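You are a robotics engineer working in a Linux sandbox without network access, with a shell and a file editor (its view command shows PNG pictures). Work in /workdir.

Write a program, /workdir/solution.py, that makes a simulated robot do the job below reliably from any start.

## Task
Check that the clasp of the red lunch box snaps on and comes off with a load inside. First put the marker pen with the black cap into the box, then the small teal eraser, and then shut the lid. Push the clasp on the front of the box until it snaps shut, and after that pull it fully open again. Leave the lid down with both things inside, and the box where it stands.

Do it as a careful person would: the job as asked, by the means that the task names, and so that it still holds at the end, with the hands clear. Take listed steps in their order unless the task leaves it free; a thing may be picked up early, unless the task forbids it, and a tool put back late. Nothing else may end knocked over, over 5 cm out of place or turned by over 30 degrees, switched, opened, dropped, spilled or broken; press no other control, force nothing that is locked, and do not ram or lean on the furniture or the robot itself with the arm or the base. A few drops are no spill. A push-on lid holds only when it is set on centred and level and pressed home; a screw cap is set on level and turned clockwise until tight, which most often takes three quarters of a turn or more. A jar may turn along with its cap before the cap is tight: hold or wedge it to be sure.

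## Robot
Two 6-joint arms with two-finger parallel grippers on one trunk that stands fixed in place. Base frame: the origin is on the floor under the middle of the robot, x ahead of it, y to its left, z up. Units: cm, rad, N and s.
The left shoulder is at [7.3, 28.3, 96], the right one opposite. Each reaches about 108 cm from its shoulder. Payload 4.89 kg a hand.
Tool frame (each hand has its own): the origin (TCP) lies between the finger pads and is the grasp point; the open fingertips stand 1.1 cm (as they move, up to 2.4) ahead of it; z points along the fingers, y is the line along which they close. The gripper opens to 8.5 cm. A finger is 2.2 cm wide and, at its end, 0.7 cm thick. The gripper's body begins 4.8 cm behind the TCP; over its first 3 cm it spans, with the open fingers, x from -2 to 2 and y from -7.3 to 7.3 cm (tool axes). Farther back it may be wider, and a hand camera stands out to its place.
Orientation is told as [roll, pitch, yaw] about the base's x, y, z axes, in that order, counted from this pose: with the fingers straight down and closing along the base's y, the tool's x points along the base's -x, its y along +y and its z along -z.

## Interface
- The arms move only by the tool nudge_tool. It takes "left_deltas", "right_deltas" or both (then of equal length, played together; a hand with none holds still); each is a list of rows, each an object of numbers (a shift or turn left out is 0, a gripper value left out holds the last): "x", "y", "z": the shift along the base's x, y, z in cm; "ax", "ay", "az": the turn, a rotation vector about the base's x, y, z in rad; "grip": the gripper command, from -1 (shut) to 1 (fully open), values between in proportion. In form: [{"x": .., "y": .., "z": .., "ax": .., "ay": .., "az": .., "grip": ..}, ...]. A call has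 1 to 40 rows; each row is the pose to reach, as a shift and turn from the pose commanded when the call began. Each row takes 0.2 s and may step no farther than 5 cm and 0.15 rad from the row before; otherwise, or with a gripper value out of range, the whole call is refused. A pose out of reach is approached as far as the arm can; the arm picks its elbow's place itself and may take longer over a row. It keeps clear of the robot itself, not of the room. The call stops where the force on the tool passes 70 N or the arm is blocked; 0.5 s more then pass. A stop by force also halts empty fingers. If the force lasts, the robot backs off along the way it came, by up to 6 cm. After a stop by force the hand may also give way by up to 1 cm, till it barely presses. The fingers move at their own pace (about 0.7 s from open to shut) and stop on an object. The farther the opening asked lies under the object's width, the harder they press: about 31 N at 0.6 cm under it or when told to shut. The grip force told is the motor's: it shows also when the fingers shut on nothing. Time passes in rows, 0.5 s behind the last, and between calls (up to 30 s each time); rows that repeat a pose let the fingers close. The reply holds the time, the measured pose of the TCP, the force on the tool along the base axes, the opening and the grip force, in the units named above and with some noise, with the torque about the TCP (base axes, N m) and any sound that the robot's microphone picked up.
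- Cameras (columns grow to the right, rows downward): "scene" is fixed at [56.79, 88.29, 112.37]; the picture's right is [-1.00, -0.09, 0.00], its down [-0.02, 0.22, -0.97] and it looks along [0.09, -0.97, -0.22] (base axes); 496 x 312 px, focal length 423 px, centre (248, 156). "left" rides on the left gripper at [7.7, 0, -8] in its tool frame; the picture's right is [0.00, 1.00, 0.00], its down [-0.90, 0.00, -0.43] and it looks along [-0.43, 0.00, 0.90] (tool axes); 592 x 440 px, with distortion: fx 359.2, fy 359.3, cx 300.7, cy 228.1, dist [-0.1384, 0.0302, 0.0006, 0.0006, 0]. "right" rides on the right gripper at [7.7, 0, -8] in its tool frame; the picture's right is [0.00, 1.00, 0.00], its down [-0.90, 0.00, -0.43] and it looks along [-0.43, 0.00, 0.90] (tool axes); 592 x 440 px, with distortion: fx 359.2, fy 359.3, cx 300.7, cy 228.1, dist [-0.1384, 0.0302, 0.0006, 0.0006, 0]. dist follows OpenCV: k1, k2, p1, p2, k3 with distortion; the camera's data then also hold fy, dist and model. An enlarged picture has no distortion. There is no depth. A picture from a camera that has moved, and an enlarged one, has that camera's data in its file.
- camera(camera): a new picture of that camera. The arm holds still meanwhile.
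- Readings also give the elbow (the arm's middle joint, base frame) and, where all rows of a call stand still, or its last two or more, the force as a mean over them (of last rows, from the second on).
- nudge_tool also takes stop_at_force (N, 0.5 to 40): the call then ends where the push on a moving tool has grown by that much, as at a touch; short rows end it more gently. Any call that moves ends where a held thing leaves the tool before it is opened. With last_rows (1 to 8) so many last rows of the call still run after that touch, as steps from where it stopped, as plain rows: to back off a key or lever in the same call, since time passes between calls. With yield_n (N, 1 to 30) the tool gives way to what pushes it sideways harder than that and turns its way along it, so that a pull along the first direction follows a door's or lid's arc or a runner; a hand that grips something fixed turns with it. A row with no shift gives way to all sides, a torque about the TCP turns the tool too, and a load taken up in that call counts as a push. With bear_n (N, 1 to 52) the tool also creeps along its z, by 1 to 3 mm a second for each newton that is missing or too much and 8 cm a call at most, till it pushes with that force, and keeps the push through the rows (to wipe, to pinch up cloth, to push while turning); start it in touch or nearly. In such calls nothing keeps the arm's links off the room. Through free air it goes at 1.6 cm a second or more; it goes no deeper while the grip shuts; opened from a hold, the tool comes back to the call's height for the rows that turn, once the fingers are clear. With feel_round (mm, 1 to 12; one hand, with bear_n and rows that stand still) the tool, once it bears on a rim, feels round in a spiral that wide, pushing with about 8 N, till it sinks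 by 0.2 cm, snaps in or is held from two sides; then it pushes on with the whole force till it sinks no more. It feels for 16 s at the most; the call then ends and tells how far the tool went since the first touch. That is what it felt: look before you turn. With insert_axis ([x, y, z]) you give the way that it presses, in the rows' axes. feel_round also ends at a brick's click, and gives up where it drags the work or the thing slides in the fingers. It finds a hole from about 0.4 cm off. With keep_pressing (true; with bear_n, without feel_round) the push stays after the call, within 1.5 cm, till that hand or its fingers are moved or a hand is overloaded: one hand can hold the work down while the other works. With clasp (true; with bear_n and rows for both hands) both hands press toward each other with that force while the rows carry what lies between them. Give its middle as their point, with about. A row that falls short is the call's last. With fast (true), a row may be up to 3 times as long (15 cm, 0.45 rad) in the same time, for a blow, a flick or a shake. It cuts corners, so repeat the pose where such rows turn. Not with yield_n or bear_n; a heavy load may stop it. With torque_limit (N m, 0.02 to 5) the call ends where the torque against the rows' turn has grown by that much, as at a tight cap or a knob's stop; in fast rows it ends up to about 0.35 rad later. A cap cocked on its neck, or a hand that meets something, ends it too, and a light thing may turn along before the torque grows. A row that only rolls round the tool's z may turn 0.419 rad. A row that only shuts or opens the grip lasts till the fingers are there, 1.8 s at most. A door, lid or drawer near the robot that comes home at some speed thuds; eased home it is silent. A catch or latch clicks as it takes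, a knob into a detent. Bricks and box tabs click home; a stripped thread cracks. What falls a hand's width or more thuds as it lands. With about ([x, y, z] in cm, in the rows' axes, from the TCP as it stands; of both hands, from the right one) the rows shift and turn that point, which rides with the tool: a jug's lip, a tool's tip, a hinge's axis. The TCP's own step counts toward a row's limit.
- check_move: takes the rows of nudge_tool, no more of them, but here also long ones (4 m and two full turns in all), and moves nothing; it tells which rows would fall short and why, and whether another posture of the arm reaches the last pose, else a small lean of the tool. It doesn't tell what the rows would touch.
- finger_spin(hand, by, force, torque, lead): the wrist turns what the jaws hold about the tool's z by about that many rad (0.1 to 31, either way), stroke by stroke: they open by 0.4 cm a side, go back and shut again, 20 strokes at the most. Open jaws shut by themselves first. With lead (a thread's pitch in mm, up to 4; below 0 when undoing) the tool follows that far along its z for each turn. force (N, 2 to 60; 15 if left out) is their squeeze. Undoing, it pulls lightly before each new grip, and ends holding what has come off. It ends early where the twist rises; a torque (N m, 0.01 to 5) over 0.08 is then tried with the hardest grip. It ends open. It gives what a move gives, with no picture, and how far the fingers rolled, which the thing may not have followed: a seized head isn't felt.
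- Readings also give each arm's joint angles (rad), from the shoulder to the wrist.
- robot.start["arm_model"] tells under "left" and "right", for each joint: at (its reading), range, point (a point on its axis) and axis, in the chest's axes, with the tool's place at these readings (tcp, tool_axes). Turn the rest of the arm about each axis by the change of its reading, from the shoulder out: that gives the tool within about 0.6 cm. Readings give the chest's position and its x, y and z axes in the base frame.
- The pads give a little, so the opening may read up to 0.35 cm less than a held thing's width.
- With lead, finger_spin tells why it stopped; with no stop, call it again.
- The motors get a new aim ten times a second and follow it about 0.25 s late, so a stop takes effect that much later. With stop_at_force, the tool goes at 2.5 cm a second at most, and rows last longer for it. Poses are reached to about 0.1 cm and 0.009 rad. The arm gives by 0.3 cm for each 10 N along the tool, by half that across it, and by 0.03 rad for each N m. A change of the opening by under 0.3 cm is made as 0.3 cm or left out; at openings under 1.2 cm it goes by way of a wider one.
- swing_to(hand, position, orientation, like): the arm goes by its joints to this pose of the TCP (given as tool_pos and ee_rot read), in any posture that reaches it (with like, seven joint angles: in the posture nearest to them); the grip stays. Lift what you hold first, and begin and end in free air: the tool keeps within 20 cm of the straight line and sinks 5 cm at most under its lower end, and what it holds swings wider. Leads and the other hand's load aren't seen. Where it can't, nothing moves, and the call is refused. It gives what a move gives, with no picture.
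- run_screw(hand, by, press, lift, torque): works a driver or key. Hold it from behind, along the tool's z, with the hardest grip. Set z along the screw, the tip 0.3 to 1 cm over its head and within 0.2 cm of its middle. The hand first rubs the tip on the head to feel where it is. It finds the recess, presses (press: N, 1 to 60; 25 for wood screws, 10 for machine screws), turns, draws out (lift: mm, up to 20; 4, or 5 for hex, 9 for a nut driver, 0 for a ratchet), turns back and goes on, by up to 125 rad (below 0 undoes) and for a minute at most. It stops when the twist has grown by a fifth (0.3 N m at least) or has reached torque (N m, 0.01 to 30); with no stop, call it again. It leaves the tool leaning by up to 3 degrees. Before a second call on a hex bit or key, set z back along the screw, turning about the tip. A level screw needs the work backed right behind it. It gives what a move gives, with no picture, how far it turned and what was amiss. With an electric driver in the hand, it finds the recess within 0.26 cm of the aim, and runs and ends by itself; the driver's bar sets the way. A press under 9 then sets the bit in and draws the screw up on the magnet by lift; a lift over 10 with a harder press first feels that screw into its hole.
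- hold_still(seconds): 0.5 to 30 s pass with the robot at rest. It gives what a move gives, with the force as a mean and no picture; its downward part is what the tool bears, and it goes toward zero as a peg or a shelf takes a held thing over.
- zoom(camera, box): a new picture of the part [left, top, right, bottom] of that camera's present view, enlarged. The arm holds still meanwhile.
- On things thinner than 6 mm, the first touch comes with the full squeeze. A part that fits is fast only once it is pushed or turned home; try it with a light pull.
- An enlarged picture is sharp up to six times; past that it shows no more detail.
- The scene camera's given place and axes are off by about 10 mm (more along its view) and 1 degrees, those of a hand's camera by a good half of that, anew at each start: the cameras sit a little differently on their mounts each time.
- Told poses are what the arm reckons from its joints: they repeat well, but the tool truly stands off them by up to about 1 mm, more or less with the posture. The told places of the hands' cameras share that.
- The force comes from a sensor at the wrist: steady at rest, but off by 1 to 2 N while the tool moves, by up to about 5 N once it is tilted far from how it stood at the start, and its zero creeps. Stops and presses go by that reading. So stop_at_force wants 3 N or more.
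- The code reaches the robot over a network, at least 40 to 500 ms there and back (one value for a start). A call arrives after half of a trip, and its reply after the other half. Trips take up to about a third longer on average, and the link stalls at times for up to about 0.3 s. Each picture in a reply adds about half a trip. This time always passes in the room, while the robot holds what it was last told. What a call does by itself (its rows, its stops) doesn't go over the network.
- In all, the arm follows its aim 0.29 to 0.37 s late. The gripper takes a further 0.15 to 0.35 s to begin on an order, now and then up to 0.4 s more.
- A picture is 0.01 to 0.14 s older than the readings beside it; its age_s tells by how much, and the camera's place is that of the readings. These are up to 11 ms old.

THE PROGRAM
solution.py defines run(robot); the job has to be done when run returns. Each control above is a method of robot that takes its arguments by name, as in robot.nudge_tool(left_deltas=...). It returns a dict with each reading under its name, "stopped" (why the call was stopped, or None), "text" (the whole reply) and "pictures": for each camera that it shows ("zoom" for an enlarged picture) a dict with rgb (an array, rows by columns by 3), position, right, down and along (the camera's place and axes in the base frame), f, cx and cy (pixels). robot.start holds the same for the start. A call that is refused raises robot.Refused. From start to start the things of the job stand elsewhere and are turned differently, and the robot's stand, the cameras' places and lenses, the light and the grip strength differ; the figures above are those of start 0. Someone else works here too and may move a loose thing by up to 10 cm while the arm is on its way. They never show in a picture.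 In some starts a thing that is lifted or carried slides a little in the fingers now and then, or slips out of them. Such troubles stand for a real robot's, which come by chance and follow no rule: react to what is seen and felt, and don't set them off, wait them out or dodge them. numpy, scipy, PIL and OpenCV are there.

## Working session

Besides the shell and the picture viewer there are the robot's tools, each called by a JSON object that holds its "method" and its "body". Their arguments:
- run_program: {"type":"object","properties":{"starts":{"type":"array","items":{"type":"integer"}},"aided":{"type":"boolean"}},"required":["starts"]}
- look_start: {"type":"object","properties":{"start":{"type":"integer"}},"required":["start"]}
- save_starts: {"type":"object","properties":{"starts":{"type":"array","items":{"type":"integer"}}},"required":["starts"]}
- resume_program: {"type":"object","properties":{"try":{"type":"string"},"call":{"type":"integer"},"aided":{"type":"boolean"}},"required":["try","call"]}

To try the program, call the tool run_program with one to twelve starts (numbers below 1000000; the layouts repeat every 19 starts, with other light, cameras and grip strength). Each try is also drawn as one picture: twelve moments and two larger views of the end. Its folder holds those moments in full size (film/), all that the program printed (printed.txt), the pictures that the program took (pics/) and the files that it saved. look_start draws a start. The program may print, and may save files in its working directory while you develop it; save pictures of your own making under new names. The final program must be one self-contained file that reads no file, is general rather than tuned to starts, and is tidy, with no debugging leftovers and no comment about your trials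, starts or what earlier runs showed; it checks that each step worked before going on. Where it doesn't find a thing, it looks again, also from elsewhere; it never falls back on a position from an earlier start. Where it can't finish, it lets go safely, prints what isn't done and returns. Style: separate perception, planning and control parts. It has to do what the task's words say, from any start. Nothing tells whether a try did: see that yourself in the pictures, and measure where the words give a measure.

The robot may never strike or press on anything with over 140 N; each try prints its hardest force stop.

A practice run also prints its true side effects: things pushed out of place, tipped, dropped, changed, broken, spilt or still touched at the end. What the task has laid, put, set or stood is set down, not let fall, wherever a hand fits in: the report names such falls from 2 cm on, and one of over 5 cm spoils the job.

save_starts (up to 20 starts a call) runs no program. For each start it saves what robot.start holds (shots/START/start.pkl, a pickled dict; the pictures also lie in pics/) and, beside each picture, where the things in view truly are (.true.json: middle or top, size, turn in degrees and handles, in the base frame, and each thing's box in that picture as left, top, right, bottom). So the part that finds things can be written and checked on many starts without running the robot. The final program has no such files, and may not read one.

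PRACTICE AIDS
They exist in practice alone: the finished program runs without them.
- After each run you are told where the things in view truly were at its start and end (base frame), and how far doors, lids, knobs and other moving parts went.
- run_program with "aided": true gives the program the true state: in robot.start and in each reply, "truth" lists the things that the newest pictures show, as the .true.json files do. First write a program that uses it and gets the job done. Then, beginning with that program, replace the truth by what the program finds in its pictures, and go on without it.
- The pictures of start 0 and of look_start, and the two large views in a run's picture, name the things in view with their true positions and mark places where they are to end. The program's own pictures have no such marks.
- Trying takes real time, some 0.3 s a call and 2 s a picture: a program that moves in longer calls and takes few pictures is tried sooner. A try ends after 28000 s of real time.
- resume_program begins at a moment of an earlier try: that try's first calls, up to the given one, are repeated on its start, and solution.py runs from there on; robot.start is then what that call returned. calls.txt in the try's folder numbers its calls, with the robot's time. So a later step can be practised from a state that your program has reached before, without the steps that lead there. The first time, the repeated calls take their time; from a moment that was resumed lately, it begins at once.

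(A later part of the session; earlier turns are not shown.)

{"method": "run_program", "body": {"starts": [112,113,114,115,116,117,118,20011,30022,40033,50044,60055]}}

```text
start 112: the program ran to its end; ended at 280 s after 124 calls; force stops 0; side effects: none; picture: runs/026_start112/film.png
truly, at the start (base frame, cm): marker pen middle [73.6, -21.1, 76.9], turned -150.0 degrees; lunch box middle [64.6, 12.0, 78.1], turned -77.0 degrees; eraser middle [61.7, -28.0, 76.6], turned -132.0 degrees; lunch box lid middle [75.5, 14.5, 87.0], turned to 105.0 degrees (shut 0.0, open 105.0); lunch box clasp middle [56.1, 10.1, 78.8], turned to 70.1 degrees (shut 0.0, open 80.0)
truly, at the end (base frame, cm): marker pen middle [66.4, 12.6, 77.3], turned -77.0 degrees; lunch box middle [64.7, 12.0, 78.1], turned -77.0 degrees; eraser middle [62.4, 11.5, 77.0], turned -77.0 degrees; lunch box lid middle [64.4, 12.0, 82.7], turned to -0.0 degrees (shut 0.0, open 105.0); lunch box clasp middle [56.2, 10.1, 78.5], turned to 80.0 degrees (shut 0.0, open 80.0)
truly, parts that move: lunch box lid turns from 0 (shut) to 105 (open) degrees: 105 at the start, -0 to 105 on the way, -0 at the end; lunch box clasp turns from 0 (shut) to 80 (open) degrees: 70.1 at the start, -0 to 80 on the way, 80 at the end; near front hook tab turns from 90 (shut) to 0 (open) degrees: 20 at the start, 20 to 36 on the way, 36 at the end; near end wall turns from 90 (shut) to 0 (open) degrees: 38 at the start, 38 to 38 on the way, 38 at the end; near lid corner tab turns from 90 (shut) to 0 (open) degrees: 41.9 at the start, 41.9 to 41.9 on the way, 41.9 at the end; near lid side flap turns from 90 (shut) to 0 (open) degrees: 31.9 at the start, 31.9 to 31.9 on the way,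 31.9 at the end; near back hook tab turns from 90 (shut) to 0 (open) degrees: 62 at the start, 62 to 62 on the way, 62 at the end; near lid corner tab turns from 90 (shut) to 0 (open) degrees: 0 at the start, 0 to 0 on the way, 0 at the end
The eraser was missed; looking for it again.
Done: both things are in the box, the lid is down, and the clasp snapped shut and is open again.

start 113: the program ran to its end; ended at 373 s after 153 calls; force stops 0; side effects: none; picture: runs/026_start113/film.png
truly, at the start (base frame, cm): marker pen middle [76.6, -16.7, 76.9], turned 176.0 degrees; lunch box middle [66.9, 23.8, 78.1], turned -94.0 degrees; eraser middle [82.2, 11.6, 76.6], turned 61.0 degrees; lunch box lid middle [78.1, 23.1, 87.0], turned to 105.0 degrees (shut 0.0, open 105.0); lunch box clasp middle [58.2, 24.3, 78.8], turned to 70.1 degrees (shut 0.0, open 80.0)
truly, at the end (base frame, cm): marker pen middle [69.0, 23.6, 77.3], turned 86.0 degrees; lunch box middle [67.1, 23.7, 78.1], turned -94.0 degrees; eraser middle [64.5, 23.7, 77.0], turned 86.0 degrees; lunch box lid middle [66.8, 23.8, 82.7], turned to -0.0 degrees (shut 0.0, open 105.0); lunch box clasp middle [58.4, 24.3, 78.5], turned to 80.0 degrees (shut 0.0, open 80.0)
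truly, parts that move: lunch box lid turns from 0 (shut) to 105 (open) degrees: 105 at the start, -0 to 105 on the way, -0 at the end; lunch box clasp turns from 0 (shut) to 80 (open) degrees: 70.1 at the start, -0 to 80 on the way, 80 at the end; near front hook tab turns from 90 (shut) to 0 (open) degrees: -0 at the start, -0 to 36 on the way, 18 at the end; near lid side flap turns from 90 (shut) to 0 (open) degrees: 31.9 at the start, 31.9 to 31.9 on the way, 31.9 at the end; near back hook tab turns from 90 (shut) to 0 (open) degrees: 62 at the start, 62 to 62 on the way, 62 at the end; near end wall turns from 90 (shut) to 0 (open) degrees: 38 at the start, 38 to 38 on the way, 38 at the end; near lid corner tab turns from 90 (shut) to 0 (open) degrees: 41.9 at the start, 0 to 41.9 on the way, 41.9 at the end; front wall turns from 90 (shut) to 0 (open) degrees: 52 at the start, -0.1 to 52 on the way, -0.1 at the end
The clasp is not open yet.
Done: both things are in the box, the lid is down, and the clasp snapped shut and is open again.

start 114: the program ran to its end; ended at 284 s after 114 calls; force stops 0; side effects: none; picture: runs/026_start114/film.png
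truly, at the start (base frame, cm): marker pen middle [83.6, -9.1, 76.9], turned 56.0 degrees; lunch box middle [76.1, 21.5, 78.1], turned -100.0 degrees; eraser middle [68.1, -13.6, 76.6], turned 170.0 degrees; lunch box lid middle [87.1, 19.5, 87.0], turned to 105.0 degrees (shut 0.0, open 105.0); lunch box clasp middle [67.5, 23.1, 78.8], turned to 70.1 degrees (shut 0.0, open 80.0); near front hook tab middle [96.4, 52.8, 79.0], turned to 36.0 degrees (shut 90.0, open 0.0)
truly, at the end (base frame, cm): marker pen middle [78.0, 20.8, 77.3], turned 80.0 degrees; lunch box middle [76.1, 21.5, 78.1], turned -100.0 degrees; eraser middle [73.7, 21.9, 77.0], turned -100.0 degrees; lunch box lid middle [75.8, 21.6, 82.7], turned to -0.0 degrees (shut 0.0, open 105.0); lunch box clasp middle [67.5, 23.0, 78.5], turned to 80.0 degrees (shut 0.0, open 80.0)
truly, parts that move: lunch box lid turns from 0 (shut) to 105 (open) degrees: 105 at the start, -0 to 105 on the way, -0 at the end; lunch box clasp turns from 0 (shut) to 80 (open) degrees: 70.1 at the start, -0 to 80 on the way, 80 at the end; near front hook tab turns from 90 (shut) to 0 (open) degrees: 36 at the start, 20 to 36 on the way, 36 at the end; near front hook tab turns from 90 (shut) to 0 (open) degrees: 36 at the start, 36 to 36 on the way, 36 at the end; near front hook tab turns from 90 (shut) to 0 (open) degrees: -0 at the start, -0 to -0 on the way, -0 at the end; near front hook tab turns from 90 (shut) to 0 (open) degrees: 18 at the start, 18 to 18 on the way, 18 at the end; far lid corner tab turns from 90 (shut) to 0 (open) degrees: -0 at the start, -0 to -0 on the way, -0 at the end; far lid corner tab turns from 90 (shut) to 0 (open) degrees: 0 at the start, 0 to 0 on the way, 0 at the end
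Done: both things are in the box, the lid is down, and the clasp snapped shut and is open again.

start 115: the program ran to its end; ended at 280 s after 111 calls; force stops 0; side effects: none; picture: runs/026_start115/film.png
truly, at the start (base frame, cm): marker pen middle [82.9, -7.2, 76.9], turned -109.0 degrees; lunch box middle [73.3, 21.6, 78.1], turned -99.0 degrees; eraser middle [69.0, -23.0, 76.6], turned 64.0 degrees; lunch box lid middle [84.4, 19.9, 87.0], turned to 105.0 degrees (shut 0.0, open 105.0); lunch box clasp middle [64.7, 22.9, 78.8], turned to 70.1 degrees (shut 0.0, open 80.0)
truly, at the end (base frame, cm): marker pen middle [74.9, 23.2, 77.3], turned -100.0 degrees; lunch box middle [73.3, 21.6, 78.1], turned -99.0 degrees; eraser middle [71.0, 22.3, 77.0], turned 83.0 degrees; lunch box lid middle [73.0, 21.6, 82.7], turned to -0.0 degrees (shut 0.0, open 105.0); lunch box clasp middle [64.7, 22.9, 78.5], turned to 80.0 degrees (shut 0.0, open 80.0)
truly, parts that move: lunch box lid turns from 0 (shut) to 105 (open) degrees: 105 at the start, -0 to 105 on the way, -0 at the end; lunch box clasp turns from 0 (shut) to 80 (open) degrees: 70.1 at the start, -0 to 80 on the way, 80 at the end; near lid corner tab turns from 90 (shut) to 0 (open) degrees: 41.9 at the start, 41.9 to 41.9 on the way, 41.9 at the end; near lid side flap turns from 90 (shut) to 0 (open) degrees: 31.9 at the start, 31.9 to 31.9 on the way, 31.9 at the end; near front hook tab turns from 90 (shut) to 0 (open) degrees: 20 at the start, 20 to 20 on the way, 20 at the end; near end wall turns from 90 (shut) to 0 (open) degrees: 38 at the start, 38 to 38 on the way, 38 at the end; near back hook tab turns from 90 (shut) to 0 (open) degrees: 62 at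 the start, 62 to 62 on the way, 62 at the end; front wall turns from 90 (shut) to 0 (open) degrees: 52 at the start, 13 to 52 on the way, 13 at the end
Done: both things are in the box, the lid is down, and the clasp snapped shut and is open again.

start 116: the program ran to its end; ended at 275 s after 108 calls; force stops 0; side effects: none; picture: runs/026_start116/film.png
truly, at the start (base frame, cm): marker pen middle [79.9, -10.8, 76.9], turned 158.0 degrees; lunch box middle [75.9, 33.1, 78.1], turned -86.0 degrees; eraser middle [68.2, -9.2, 76.6], turned -24.0 degrees; lunch box lid middle [87.0, 34.0, 87.0], turned to 105.0 degrees (shut 0.0, open 105.0); lunch box clasp middle [67.2, 32.4, 78.8], turned to 70.1 degrees (shut 0.0, open 80.0)
truly, at the end (base frame, cm): marker pen middle [78.1, 33.3, 77.3], turned 95.0 degrees; lunch box middle [76.0, 33.1, 78.1], turned -85.0 degrees; eraser middle [73.6, 32.7, 77.0], turned -85.0 degrees; lunch box lid middle [75.7, 33.1, 82.7], turned to -0.0 degrees (shut 0.0, open 105.0); lunch box clasp middle [67.3, 32.4, 78.5], turned to 80.0 degrees (shut 0.0, open 80.0)
truly, parts that move: lunch box lid turns from 0 (shut) to 105 (open) degrees: 105 at the start, -0 to 105 on the way, -0 at the end; lunch box clasp turns from 0 (shut) to 80 (open) degrees: 70.1 at the start, -0 to 80 on the way, 80 at the end; near lid corner tab turns from 90 (shut) to 0 (open) degrees: 41.9 at the start, 41.9 to 41.9 on the way, 41.9 at the end; near lid side flap turns from 90 (shut) to 0 (open) degrees: 31.9 at the start, 31.9 to 31.9 on the way, 31.9 at the end; near front hook tab turns from 90 (shut) to 0 (open) degrees: 20 at the start, 20 to 36 on the way, 36 at the end; near end wall turns from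 90 (shut) to 0 (open) degrees: 38 at the start, 38 to 38 on the way, 38 at the end; near back hook tab turns from 90 (shut) to 0 (open) degrees: 62 at the start, 62 to 62 on the way, 62 at the end; front wall turns from 90 (shut) to 0 (open) degrees: 52 at the start, -0.1 to 52 on the way, -0.1 at the end
Done: both things are in the box, the lid is down, and the clasp snapped shut and is open again.

start 117: the program ran to its end; ended at 354 s after 158 calls; force stops 0; side effects: none; picture: runs/026_start117/film.png
truly, at the start (base frame, cm): marker pen middle [85.1, -20.0, 76.9], turned 124.0 degrees; lunch box middle [80.1, 7.7, 78.2], turned -94.0 degrees; eraser middle [65.7, -30.3, 76.6], turned -78.0 degrees; lunch box lid middle [91.3, 6.9, 87.0], turned to 105.0 degrees (shut 0.0, open 105.0); lunch box clasp middle [71.4, 8.3, 78.8], turned to 70.1 degrees (shut 0.0, open 80.0)
truly, at the end (base frame, cm): marker pen middle [82.0, 7.7, 77.3], turned -94.0 degrees; lunch box middle [80.2, 7.7, 78.2], turned -94.0 degrees; eraser middle [77.7, 7.7, 77.0], turned -95.0 degrees; lunch box lid middle [79.9, 7.7, 82.7], turned to -0.0 degrees (shut 0.0, open 105.0); lunch box clasp middle [71.5, 8.3, 78.5], turned to 80.0 degrees (shut 0.0, open 80.0)
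truly, parts that move: lunch box lid turns from 0 (shut) to 105 (open) degrees: 105 at the start, -0 to 105 on the way, -0 at the end; lunch box clasp turns from 0 (shut) to 80 (open) degrees: 70.1 at the start, -0 to 80 on the way, 80 at the end; near lid corner tab turns from 90 (shut) to 0 (open) degrees: 41.9 at the start, 41.9 to 41.9 on the way, 41.9 at the end; near lid side flap turns from 90 (shut) to 0 (open) degrees: 31.9 at the start, 31.9 to 31.9 on the way, 31.9 at the end; near front hook tab turns from 90 (shut) to 0 (open) degrees: 20 at the start, 20 to 36 on the way, 20 at the end; near end wall turns from 90 (shut) to 0 (open) degrees: 38 at the start, 38 to 38 on the way, 38 at the end; front wall turns from 90 (shut) to 0 (open) degrees: 52 at the start, 13 to 52 on the way, 13 at the end; back wall turns from 90 (shut) to 0 (open) degrees: 0.3 at the start, 0.3 to 0.3 on the way, 0.3 at the end
The clasp is not open yet.
Done: both things are in the box, the lid is down, and the clasp snapped shut and is open again.

start 118: the program ran to its end; ended at 258 s after 109 calls; force stops 0; side effects: none; picture: runs/026_start118/film.png
truly, at the start (base frame, cm): marker pen middle [78.4, -22.1, 76.9], turned 8.0 degrees; lunch box middle [70.0, 15.0, 78.1], turned -90.0 degrees; eraser middle [66.6, -26.2, 76.6], turned 91.0 degrees; lunch box lid middle [81.2, 15.0, 87.0], turned to 105.0 degrees (shut 0.0, open 105.0); lunch box clasp middle [61.3, 15.0, 78.8], turned to 70.1 degrees (shut 0.0, open 80.0)
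truly, at the end (base frame, cm): marker pen middle [72.1, 15.0, 77.3], turned 90.0 degrees; lunch box middle [70.0, 15.0, 78.1], turned -90.0 degrees; eraser middle [67.7, 15.0, 77.0], turned 90.0 degrees; lunch box lid middle [69.7, 15.0, 82.7], turned to -0.0 degrees (shut 0.0, open 105.0); lunch box clasp middle [61.3, 15.0, 78.5], turned to 80.0 degrees (shut 0.0, open 80.0)
truly, parts that move: lunch box lid turns from 0 (shut) to 105 (open) degrees: 105 at the start, -0 to 105 on the way, -0 at the end; lunch box clasp turns from 0 (shut) to 80 (open) degrees: 70.1 at the start, -0 to 80 on the way, 80 at the end; near front hook tab turns from 90 (shut) to 0 (open) degrees: 20 at the start, 20 to 36 on the way, 36 at the end; near end wall turns from 90 (shut) to 0 (open) degrees: 38 at the start, 38 to 38 on the way, 38 at the end; near lid corner tab turns from 90 (shut) to 0 (open) degrees: 41.9 at the start, 41.9 to 41.9 on the way, 41.9 at the end; near lid side flap turns from 90 (shut) to 0 (open) degrees: 31.9 at the start, 31.9 to 31.9 on the way, 31.9 at the end; near back hook tab turns from 90 (shut) to 0 (open) degrees: 62 at the start, 62 to 62 on the way, 62 at the end; near lid corner tab turns from 90 (shut) to 0 (open) degrees: 41.9 at the start, 41.9 to 41.9 on the way, 41.9 at the end
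Done: both things are in the box, the lid is down, and the clasp snapped shut and is open again.

start 20011: the program ran to its end; ended at 308 s after 143 calls; force stops 0; side effects: none; picture: runs/026_start20011/film.png
truly, at the start (base frame, cm): marker pen middle [78.4, -22.1, 76.9], turned 8.0 degrees; lunch box middle [70.0, 15.0, 78.1], turned -90.0 degrees; eraser middle [66.6, -26.2, 76.6], turned 91.0 degrees; lunch box lid middle [81.2, 15.0, 87.0], turned to 105.0 degrees (shut 0.0, open 105.0); lunch box clasp middle [61.3, 15.0, 78.8], turned to 70.1 degrees (shut 0.0, open 80.0)
truly, at the end (base frame, cm): marker pen middle [72.1, 15.0, 77.3], turned 90.0 degrees; lunch box middle [70.1, 15.0, 78.1], turned -90.0 degrees; eraser middle [67.8, 15.0, 77.0], turned 90.0 degrees; lunch box lid middle [69.8, 15.0, 82.7], turned to -0.0 degrees (shut 0.0, open 105.0); lunch box clasp middle [61.4, 15.0, 78.5], turned to 80.0 degrees (shut 0.0, open 80.0)
truly, parts that move: lunch box lid turns from 0 (shut) to 105 (open) degrees: 105 at the start, -0 to 105 on the way, -0 at the end; lunch box clasp turns from 0 (shut) to 80 (open) degrees: 70.1 at the start, -0 to 80 on the way, 80 at the end; near front hook tab turns from 90 (shut) to 0 (open) degrees: 20 at the start, 20 to 36 on the way, 36 at the end; near end wall turns from 90 (shut) to 0 (open) degrees: 38 at the start, 38 to 38 on the way, 38 at the end; near lid corner tab turns from 90 (shut) to 0 (open) degrees: 41.9 at the start, 0 to 41.9 on the way, 41.9 at the end; near lid side flap turns from 90 (shut) to 0 (open) degrees: 31.9 at the start, 31.9 to 31.9 on the way, 31.9 at the end; near back hook tab turns from 90 (shut) to 0 (open) degrees: 62 at the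 start, 62 to 62 on the way, 62 at the end; tuck flap turns from 90 (shut) to 0 (open) degrees: 0 at the start, 0 to 34 on the way, 0 at the end
The clasp is not open yet.
Done: both things are in the box, the lid is down, and the clasp snapped shut and is open again.

start 30022: the program ran to its end; ended at 267 s after 107 calls; force stops 0; side effects: none; picture: runs/026_start30022/film.png
truly, at the start (base frame, cm): marker pen middle [79.9, -10.8, 76.9], turned 158.0 degrees; lunch box middle [75.9, 33.1, 78.1], turned -86.0 degrees; eraser middle [68.2, -9.2, 76.6], turned -24.0 degrees; lunch box lid middle [87.1, 34.0, 87.0], turned to 105.0 degrees (shut 0.0, open 105.0); lunch box clasp middle [67.2, 32.4, 78.8], turned to 70.1 degrees (shut 0.0, open 80.0)
truly, at the end (base frame, cm): marker pen middle [78.2, 33.2, 77.3], turned 94.0 degrees; lunch box middle [75.9, 33.1, 78.1], turned -85.0 degrees; eraser middle [73.7, 32.9, 77.0], turned -85.0 degrees; lunch box lid middle [75.7, 33.1, 82.7], turned to -0.0 degrees (shut 0.0, open 105.0); lunch box clasp middle [67.3, 32.4, 78.5], turned to 80.0 degrees (shut 0.0, open 80.0)
truly, parts that move: lunch box lid turns from 0 (shut) to 105 (open) degrees: 105 at the start, -0 to 105 on the way, -0 at the end; lunch box clasp turns from 0 (shut) to 80 (open) degrees: 70.1 at the start, -0 to 80 on the way, 80 at the end; near lid corner tab turns from 90 (shut) to 0 (open) degrees: 41.9 at the start, 0 to 41.9 on the way, 41.9 at the end; near front hook tab turns from 90 (shut) to 0 (open) degrees: 20 at the start, 20 to 20 on the way, 20 at the end; near end wall turns from 90 (shut) to 0 (open) degrees: 38 at the start, 38 to 38 on the way, 38 at the end; near back hook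 tab turns from 90 (shut) to 0 (open) degrees: 62 at the start, 62 to 62 on the way, 62 at the end; front wall turns from 90 (shut) to 0 (open) degrees: 52 at the start, -0.1 to 52 on the way, -0.1 at the end; tuck flap turns from 90 (shut) to 0 (open) degrees: 34 at the start, 0 to 34 on the way, 0 at the end
Done: both things are in the box, the lid is down, and the clasp snapped shut and is open again.

start 40033: the program ran to its end; ended at 382 s after 168 calls; force stops 0; side effects: none; picture: runs/026_start40033/film.png
truly, at the start (base frame, cm): marker pen middle [83.6, -9.1, 76.9], turned 56.0 degrees; lunch box middle [76.1, 21.5, 78.1], turned -100.0 degrees; eraser middle [68.1, -13.6, 76.6], turned 170.0 degrees; lunch box lid middle [87.1, 19.5, 87.0], turned to 105.0 degrees (shut 0.0, open 105.0); lunch box clasp middle [67.5, 23.1, 78.8], turned to 70.1 degrees (shut 0.0, open 80.0)
truly, at the end (base frame, cm): marker pen middle [78.2, 20.6, 77.3], turned 80.0 degrees; lunch box middle [76.0, 21.5, 78.1], turned -100.0 degrees; eraser middle [73.9, 21.6, 77.0], turned -99.0 degrees; lunch box lid middle [75.8, 21.5, 82.7], turned to -0.0 degrees (shut 0.0, open 105.0); lunch box clasp middle [67.5, 23.0, 78.5], turned to 80.0 degrees (shut 0.0, open 80.0)
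truly, parts that move: lunch box lid turns from 0 (shut) to 105 (open) degrees: 105 at the start, -0 to 105 on the way, -0 at the end; lunch box clasp turns from 0 (shut) to 80 (open) degrees: 70.1 at the start, -0 to 80 on the way, 80 at the end; near lid side flap turns from 90 (shut) to 0 (open) degrees: 31.9 at the start, 31.9 to 31.9 on the way, 31.9 at the end; near lid corner tab turns from 90 (shut) to 0 (open) degrees: 41.9 at the start, 41.9 to 41.9 on the way, 41.9 at the end; near front hook tab turns from 90 (shut) to 0 (open) degrees: 20 at the start, 20 to 36 on the way, 36 at the end; near back hook tab turns from 90 (shut) to 0 (open) degrees: 62 at the start, 62 to 62 on the way, 62 at the end; near end wall turns from 90 (shut) to 0 (open) degrees: 38 at the start, 38 to 38 on the way, 38 at the end; front wall turns from 90 (shut) to 0 (open) degrees: 52 at the start, 13 to 52 on the way, 13 at the end
The eraser was missed; looking for it again.
The clasp is not open yet.
Done: both things are in the box, the lid is down, and the clasp snapped shut and is open again.

start 50044: the program ran to its end; ended at 322 s after 144 calls; force stops 0; side effects: none; picture: runs/026_start50044/film.png
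truly, at the start (base frame, cm): marker pen middle [73.6, -21.1, 76.9], turned -151.0 degrees; lunch box middle [64.6, 12.0, 78.1], turned -77.0 degrees; eraser middle [61.7, -28.0, 76.6], turned -132.0 degrees; lunch box lid middle [75.5, 14.5, 87.0], turned to 105.0 degrees (shut 0.0, open 105.0); lunch box clasp middle [56.1, 10.1, 78.8], turned to 70.1 degrees (shut 0.0, open 80.0)
truly, at the end (base frame, cm): marker pen middle [66.5, 12.4, 77.3], turned -78.0 degrees; lunch box middle [64.6, 12.0, 78.1], turned -77.0 degrees; eraser middle [62.4, 11.4, 77.0], turned -77.0 degrees; lunch box lid middle [64.3, 11.9, 82.7], turned to -0.0 degrees (shut 0.0, open 105.0); lunch box clasp middle [56.1, 10.1, 78.5], turned to 80.0 degrees (shut 0.0, open 80.0)
truly, parts that move: lunch box lid turns from 0 (shut) to 105 (open) degrees: 105 at the start, -0 to 105 on the way, -0 at the end; lunch box clasp turns from 0 (shut) to 80 (open) degrees: 70.1 at the start, -0 to 80 on the way, 80 at the end; near front hook tab turns from 90 (shut) to 0 (open) degrees: 20 at the start, 20 to 36 on the way, 36 at the end; near end wall turns from 90 (shut) to 0 (open) degrees: 38 at the start, 38 to 38 on the way, 38 at the end; near lid corner tab turns from 90 (shut) to 0 (open) degrees: 41.9 at the start, 41.9 to 41.9 on the way, 41.9 at the end; near lid side flap turns from 90 (shut) to 0 (open) degrees: 31.9 at the start, 31.9 to 31.9 on the way, 31.9 at the end; near back hook tab turns from 90 (shut) to 0 (open) degrees: 62 at the start, 62 to 62 on the way, 62 at the end; near lid corner tab turns from 90 (shut) to 0 (open) degrees: 41.9 at the start, 41.9 to 41.9 on the way, 41.9 at the end
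The clasp is not open yet.
Done: both things are in the box, the lid is down, and the clasp snapped shut and is open again.

start 60055: the program ran to its end; ended at 310 s after 119 calls; force stops 0; side effects: none; picture: runs/026_start60055/film.png
truly, at the start (base frame, cm): marker pen middle [74.9, -8.0, 76.9], turned -178.0 degrees; lunch box middle [69.6, 17.7, 78.2], turned -88.0 degrees; eraser middle [87.0, -4.0, 76.6], turned 67.0 degrees; lunch box lid middle [80.8, 18.0, 87.0], turned to 105.0 degrees (shut 0.0, open 105.0); lunch box clasp middle [60.9, 17.4, 78.8], turned to 70.1 degrees (shut 0.0, open 80.0); charging plug middle [80.8, -33.7, 76.4], turned -154.0 degrees
truly, at the end (base frame, cm): marker pen middle [71.8, 17.2, 77.3], turned -88.0 degrees; lunch box middle [69.6, 17.7, 78.2], turned -88.0 degrees; eraser middle [67.3, 17.3, 77.0], turned 92.0 degrees; lunch box lid middle [69.3, 17.7, 82.7], turned to -0.0 degrees (shut 0.0, open 105.0); lunch box clasp middle [60.9, 17.4, 78.5], turned to 80.0 degrees (shut 0.0, open 80.0)
truly, parts that move: lunch box lid turns from 0 (shut) to 105 (open) degrees: 105 at the start, -0 to 105 on the way, -0 at the end; lunch box clasp turns from 0 (shut) to 80 (open) degrees: 70.1 at the start, -0 to 80 on the way, 80 at the end; near back hook tab turns from 90 (shut) to 0 (open) degrees: 62 at the start, 62 to 62 on the way, 62 at the end; near lid side flap turns from 90 (shut) to 0 (open) degrees: 31.9 at the start, 31.9 to 31.9 on the way, 31.9 at the end; near end wall turns from 90 (shut) to 0 (open) degrees: 38 at the start, 38 to 38 on the way, 38 at the end; near lid corner tab turns from 90 (shut) to 0 (open) degrees: 41.9 at the start, 41.9 to 41.9 on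 the way, 41.9 at the end; near front hook tab turns from 90 (shut) to 0 (open) degrees: 20 at the start, 20 to 20 on the way, 20 at the end; front wall turns from 90 (shut) to 0 (open) degrees: 52 at the start, 13 to 52 on the way, 52 at the end
The marker pen was missed; looking for it again.
Done: both things are in the box, the lid is down, and the clasp snapped shut and is open again.
```

```bash
cd /workdir && ls -la solution.py && wc -l solution.py && python3 -m py_compile solution.py && echo compiled && ls runs | tail -15 && grep -nE "truth|open\(|pickle|imwrite|savez|DEBUG|debug" solution.py | head; for d in runs/026_*; do echo "== $d"; cat $d/printed.txt | head -12; done
```

```text
-rw-r--r-- 1 agent agent 74167 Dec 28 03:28 solution.py
1591 solution.py
compiled
025_start109
025_start110
025_start111
026_start112
026_start113
026_start114
026_start115
026_start116
026_start117
026_start118
026_start20011
026_start30022
026_start40033
026_start50044
026_start60055
1534:    def lay_clasp_open(self):
1548:            at_stop = self.feel_clasp() and take_off() and self.lay_clasp_open()
== runs/026_start112
The eraser was missed; looking for it again.
Done: both things are in the box, the lid is down, and the clasp snapped shut and is open again.
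== runs/026_start113
The clasp is not open yet.
Done: both things are in the box, the lid is down, and the clasp snapped shut and is open again.
== runs/026_start114
Done: both things are in the box, the lid is down, and the clasp snapped shut and is open again.
== runs/026_start115
Done: both things are in the box, the lid is down, and the clasp snapped shut and is open again.
== runs/026_start116
Done: both things are in the box, the lid is down, and the clasp snapped shut and is open again.
== runs/026_start117
The clasp is not open yet.
Done: both things are in the box, the lid is down, and the clasp snapped shut and is open again.
== runs/026_start118
Done: both things are in the box, the lid is down, and the clasp snapped shut and is open again.
== runs/026_start20011
The clasp is not open yet.
Done: both things are in the box, the lid is down, and the clasp snapped shut and is open again.
== runs/026_start30022
Done: both things are in the box, the lid is down, and the clasp snapped shut and is open again.
== runs/026_start40033
The eraser was missed; looking for it again.
The clasp is not open yet.
Done: both things are in the box, the lid is down, and the clasp snapped shut and is open again.
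== runs/026_start50044
The clasp is not open yet.
Done: both things are in the box, the lid is down, and the clasp snapped shut and is open again.
== runs/026_start60055
The marker pen was missed; looking for it again.
Done: both things are in the box, the lid is down, and the clasp snapped shut and is open again.
```

View /workdir/runs/026_start40033/film.png

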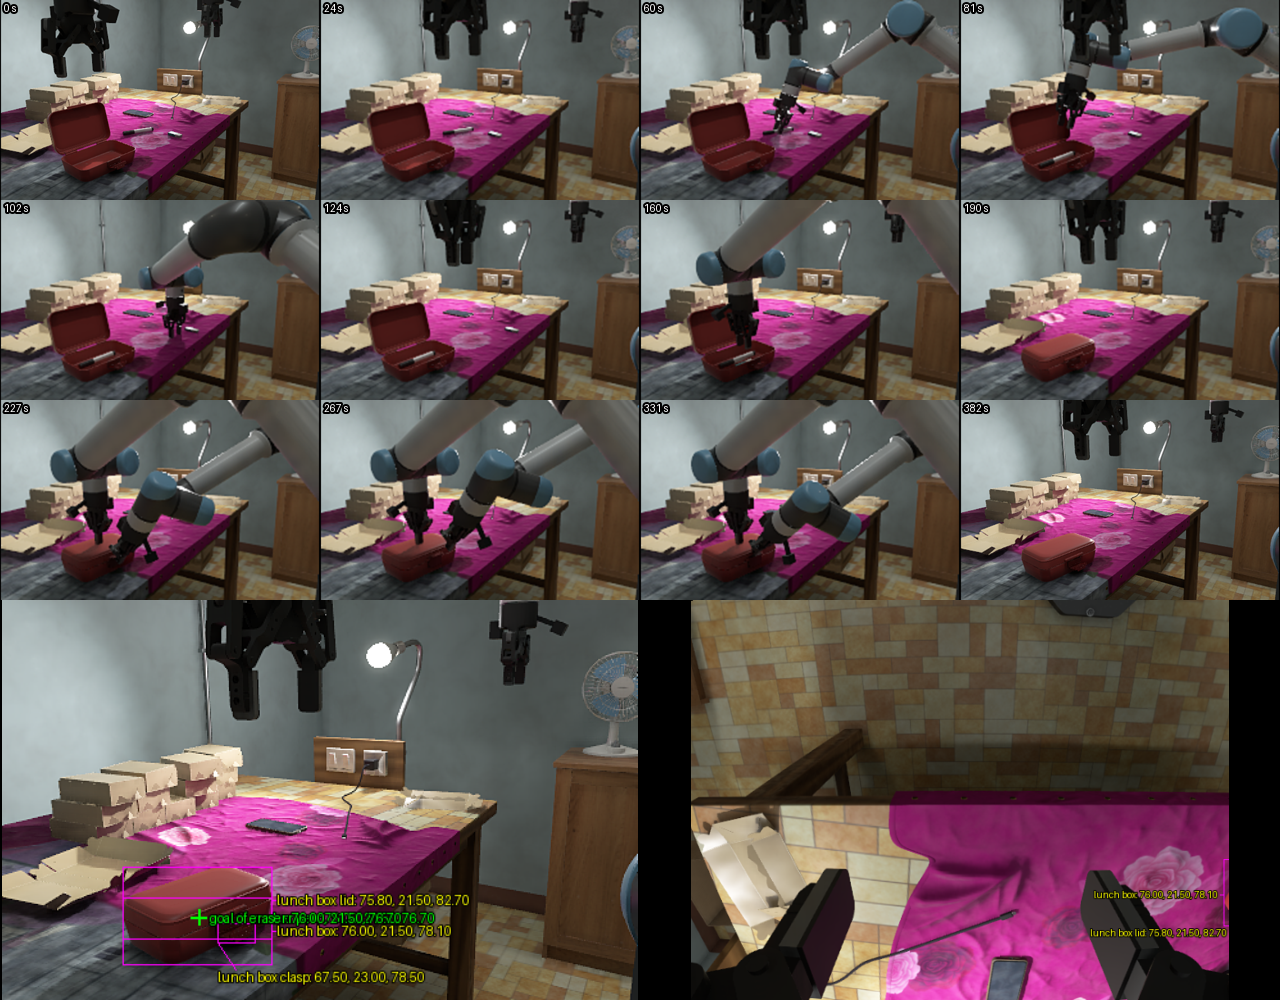

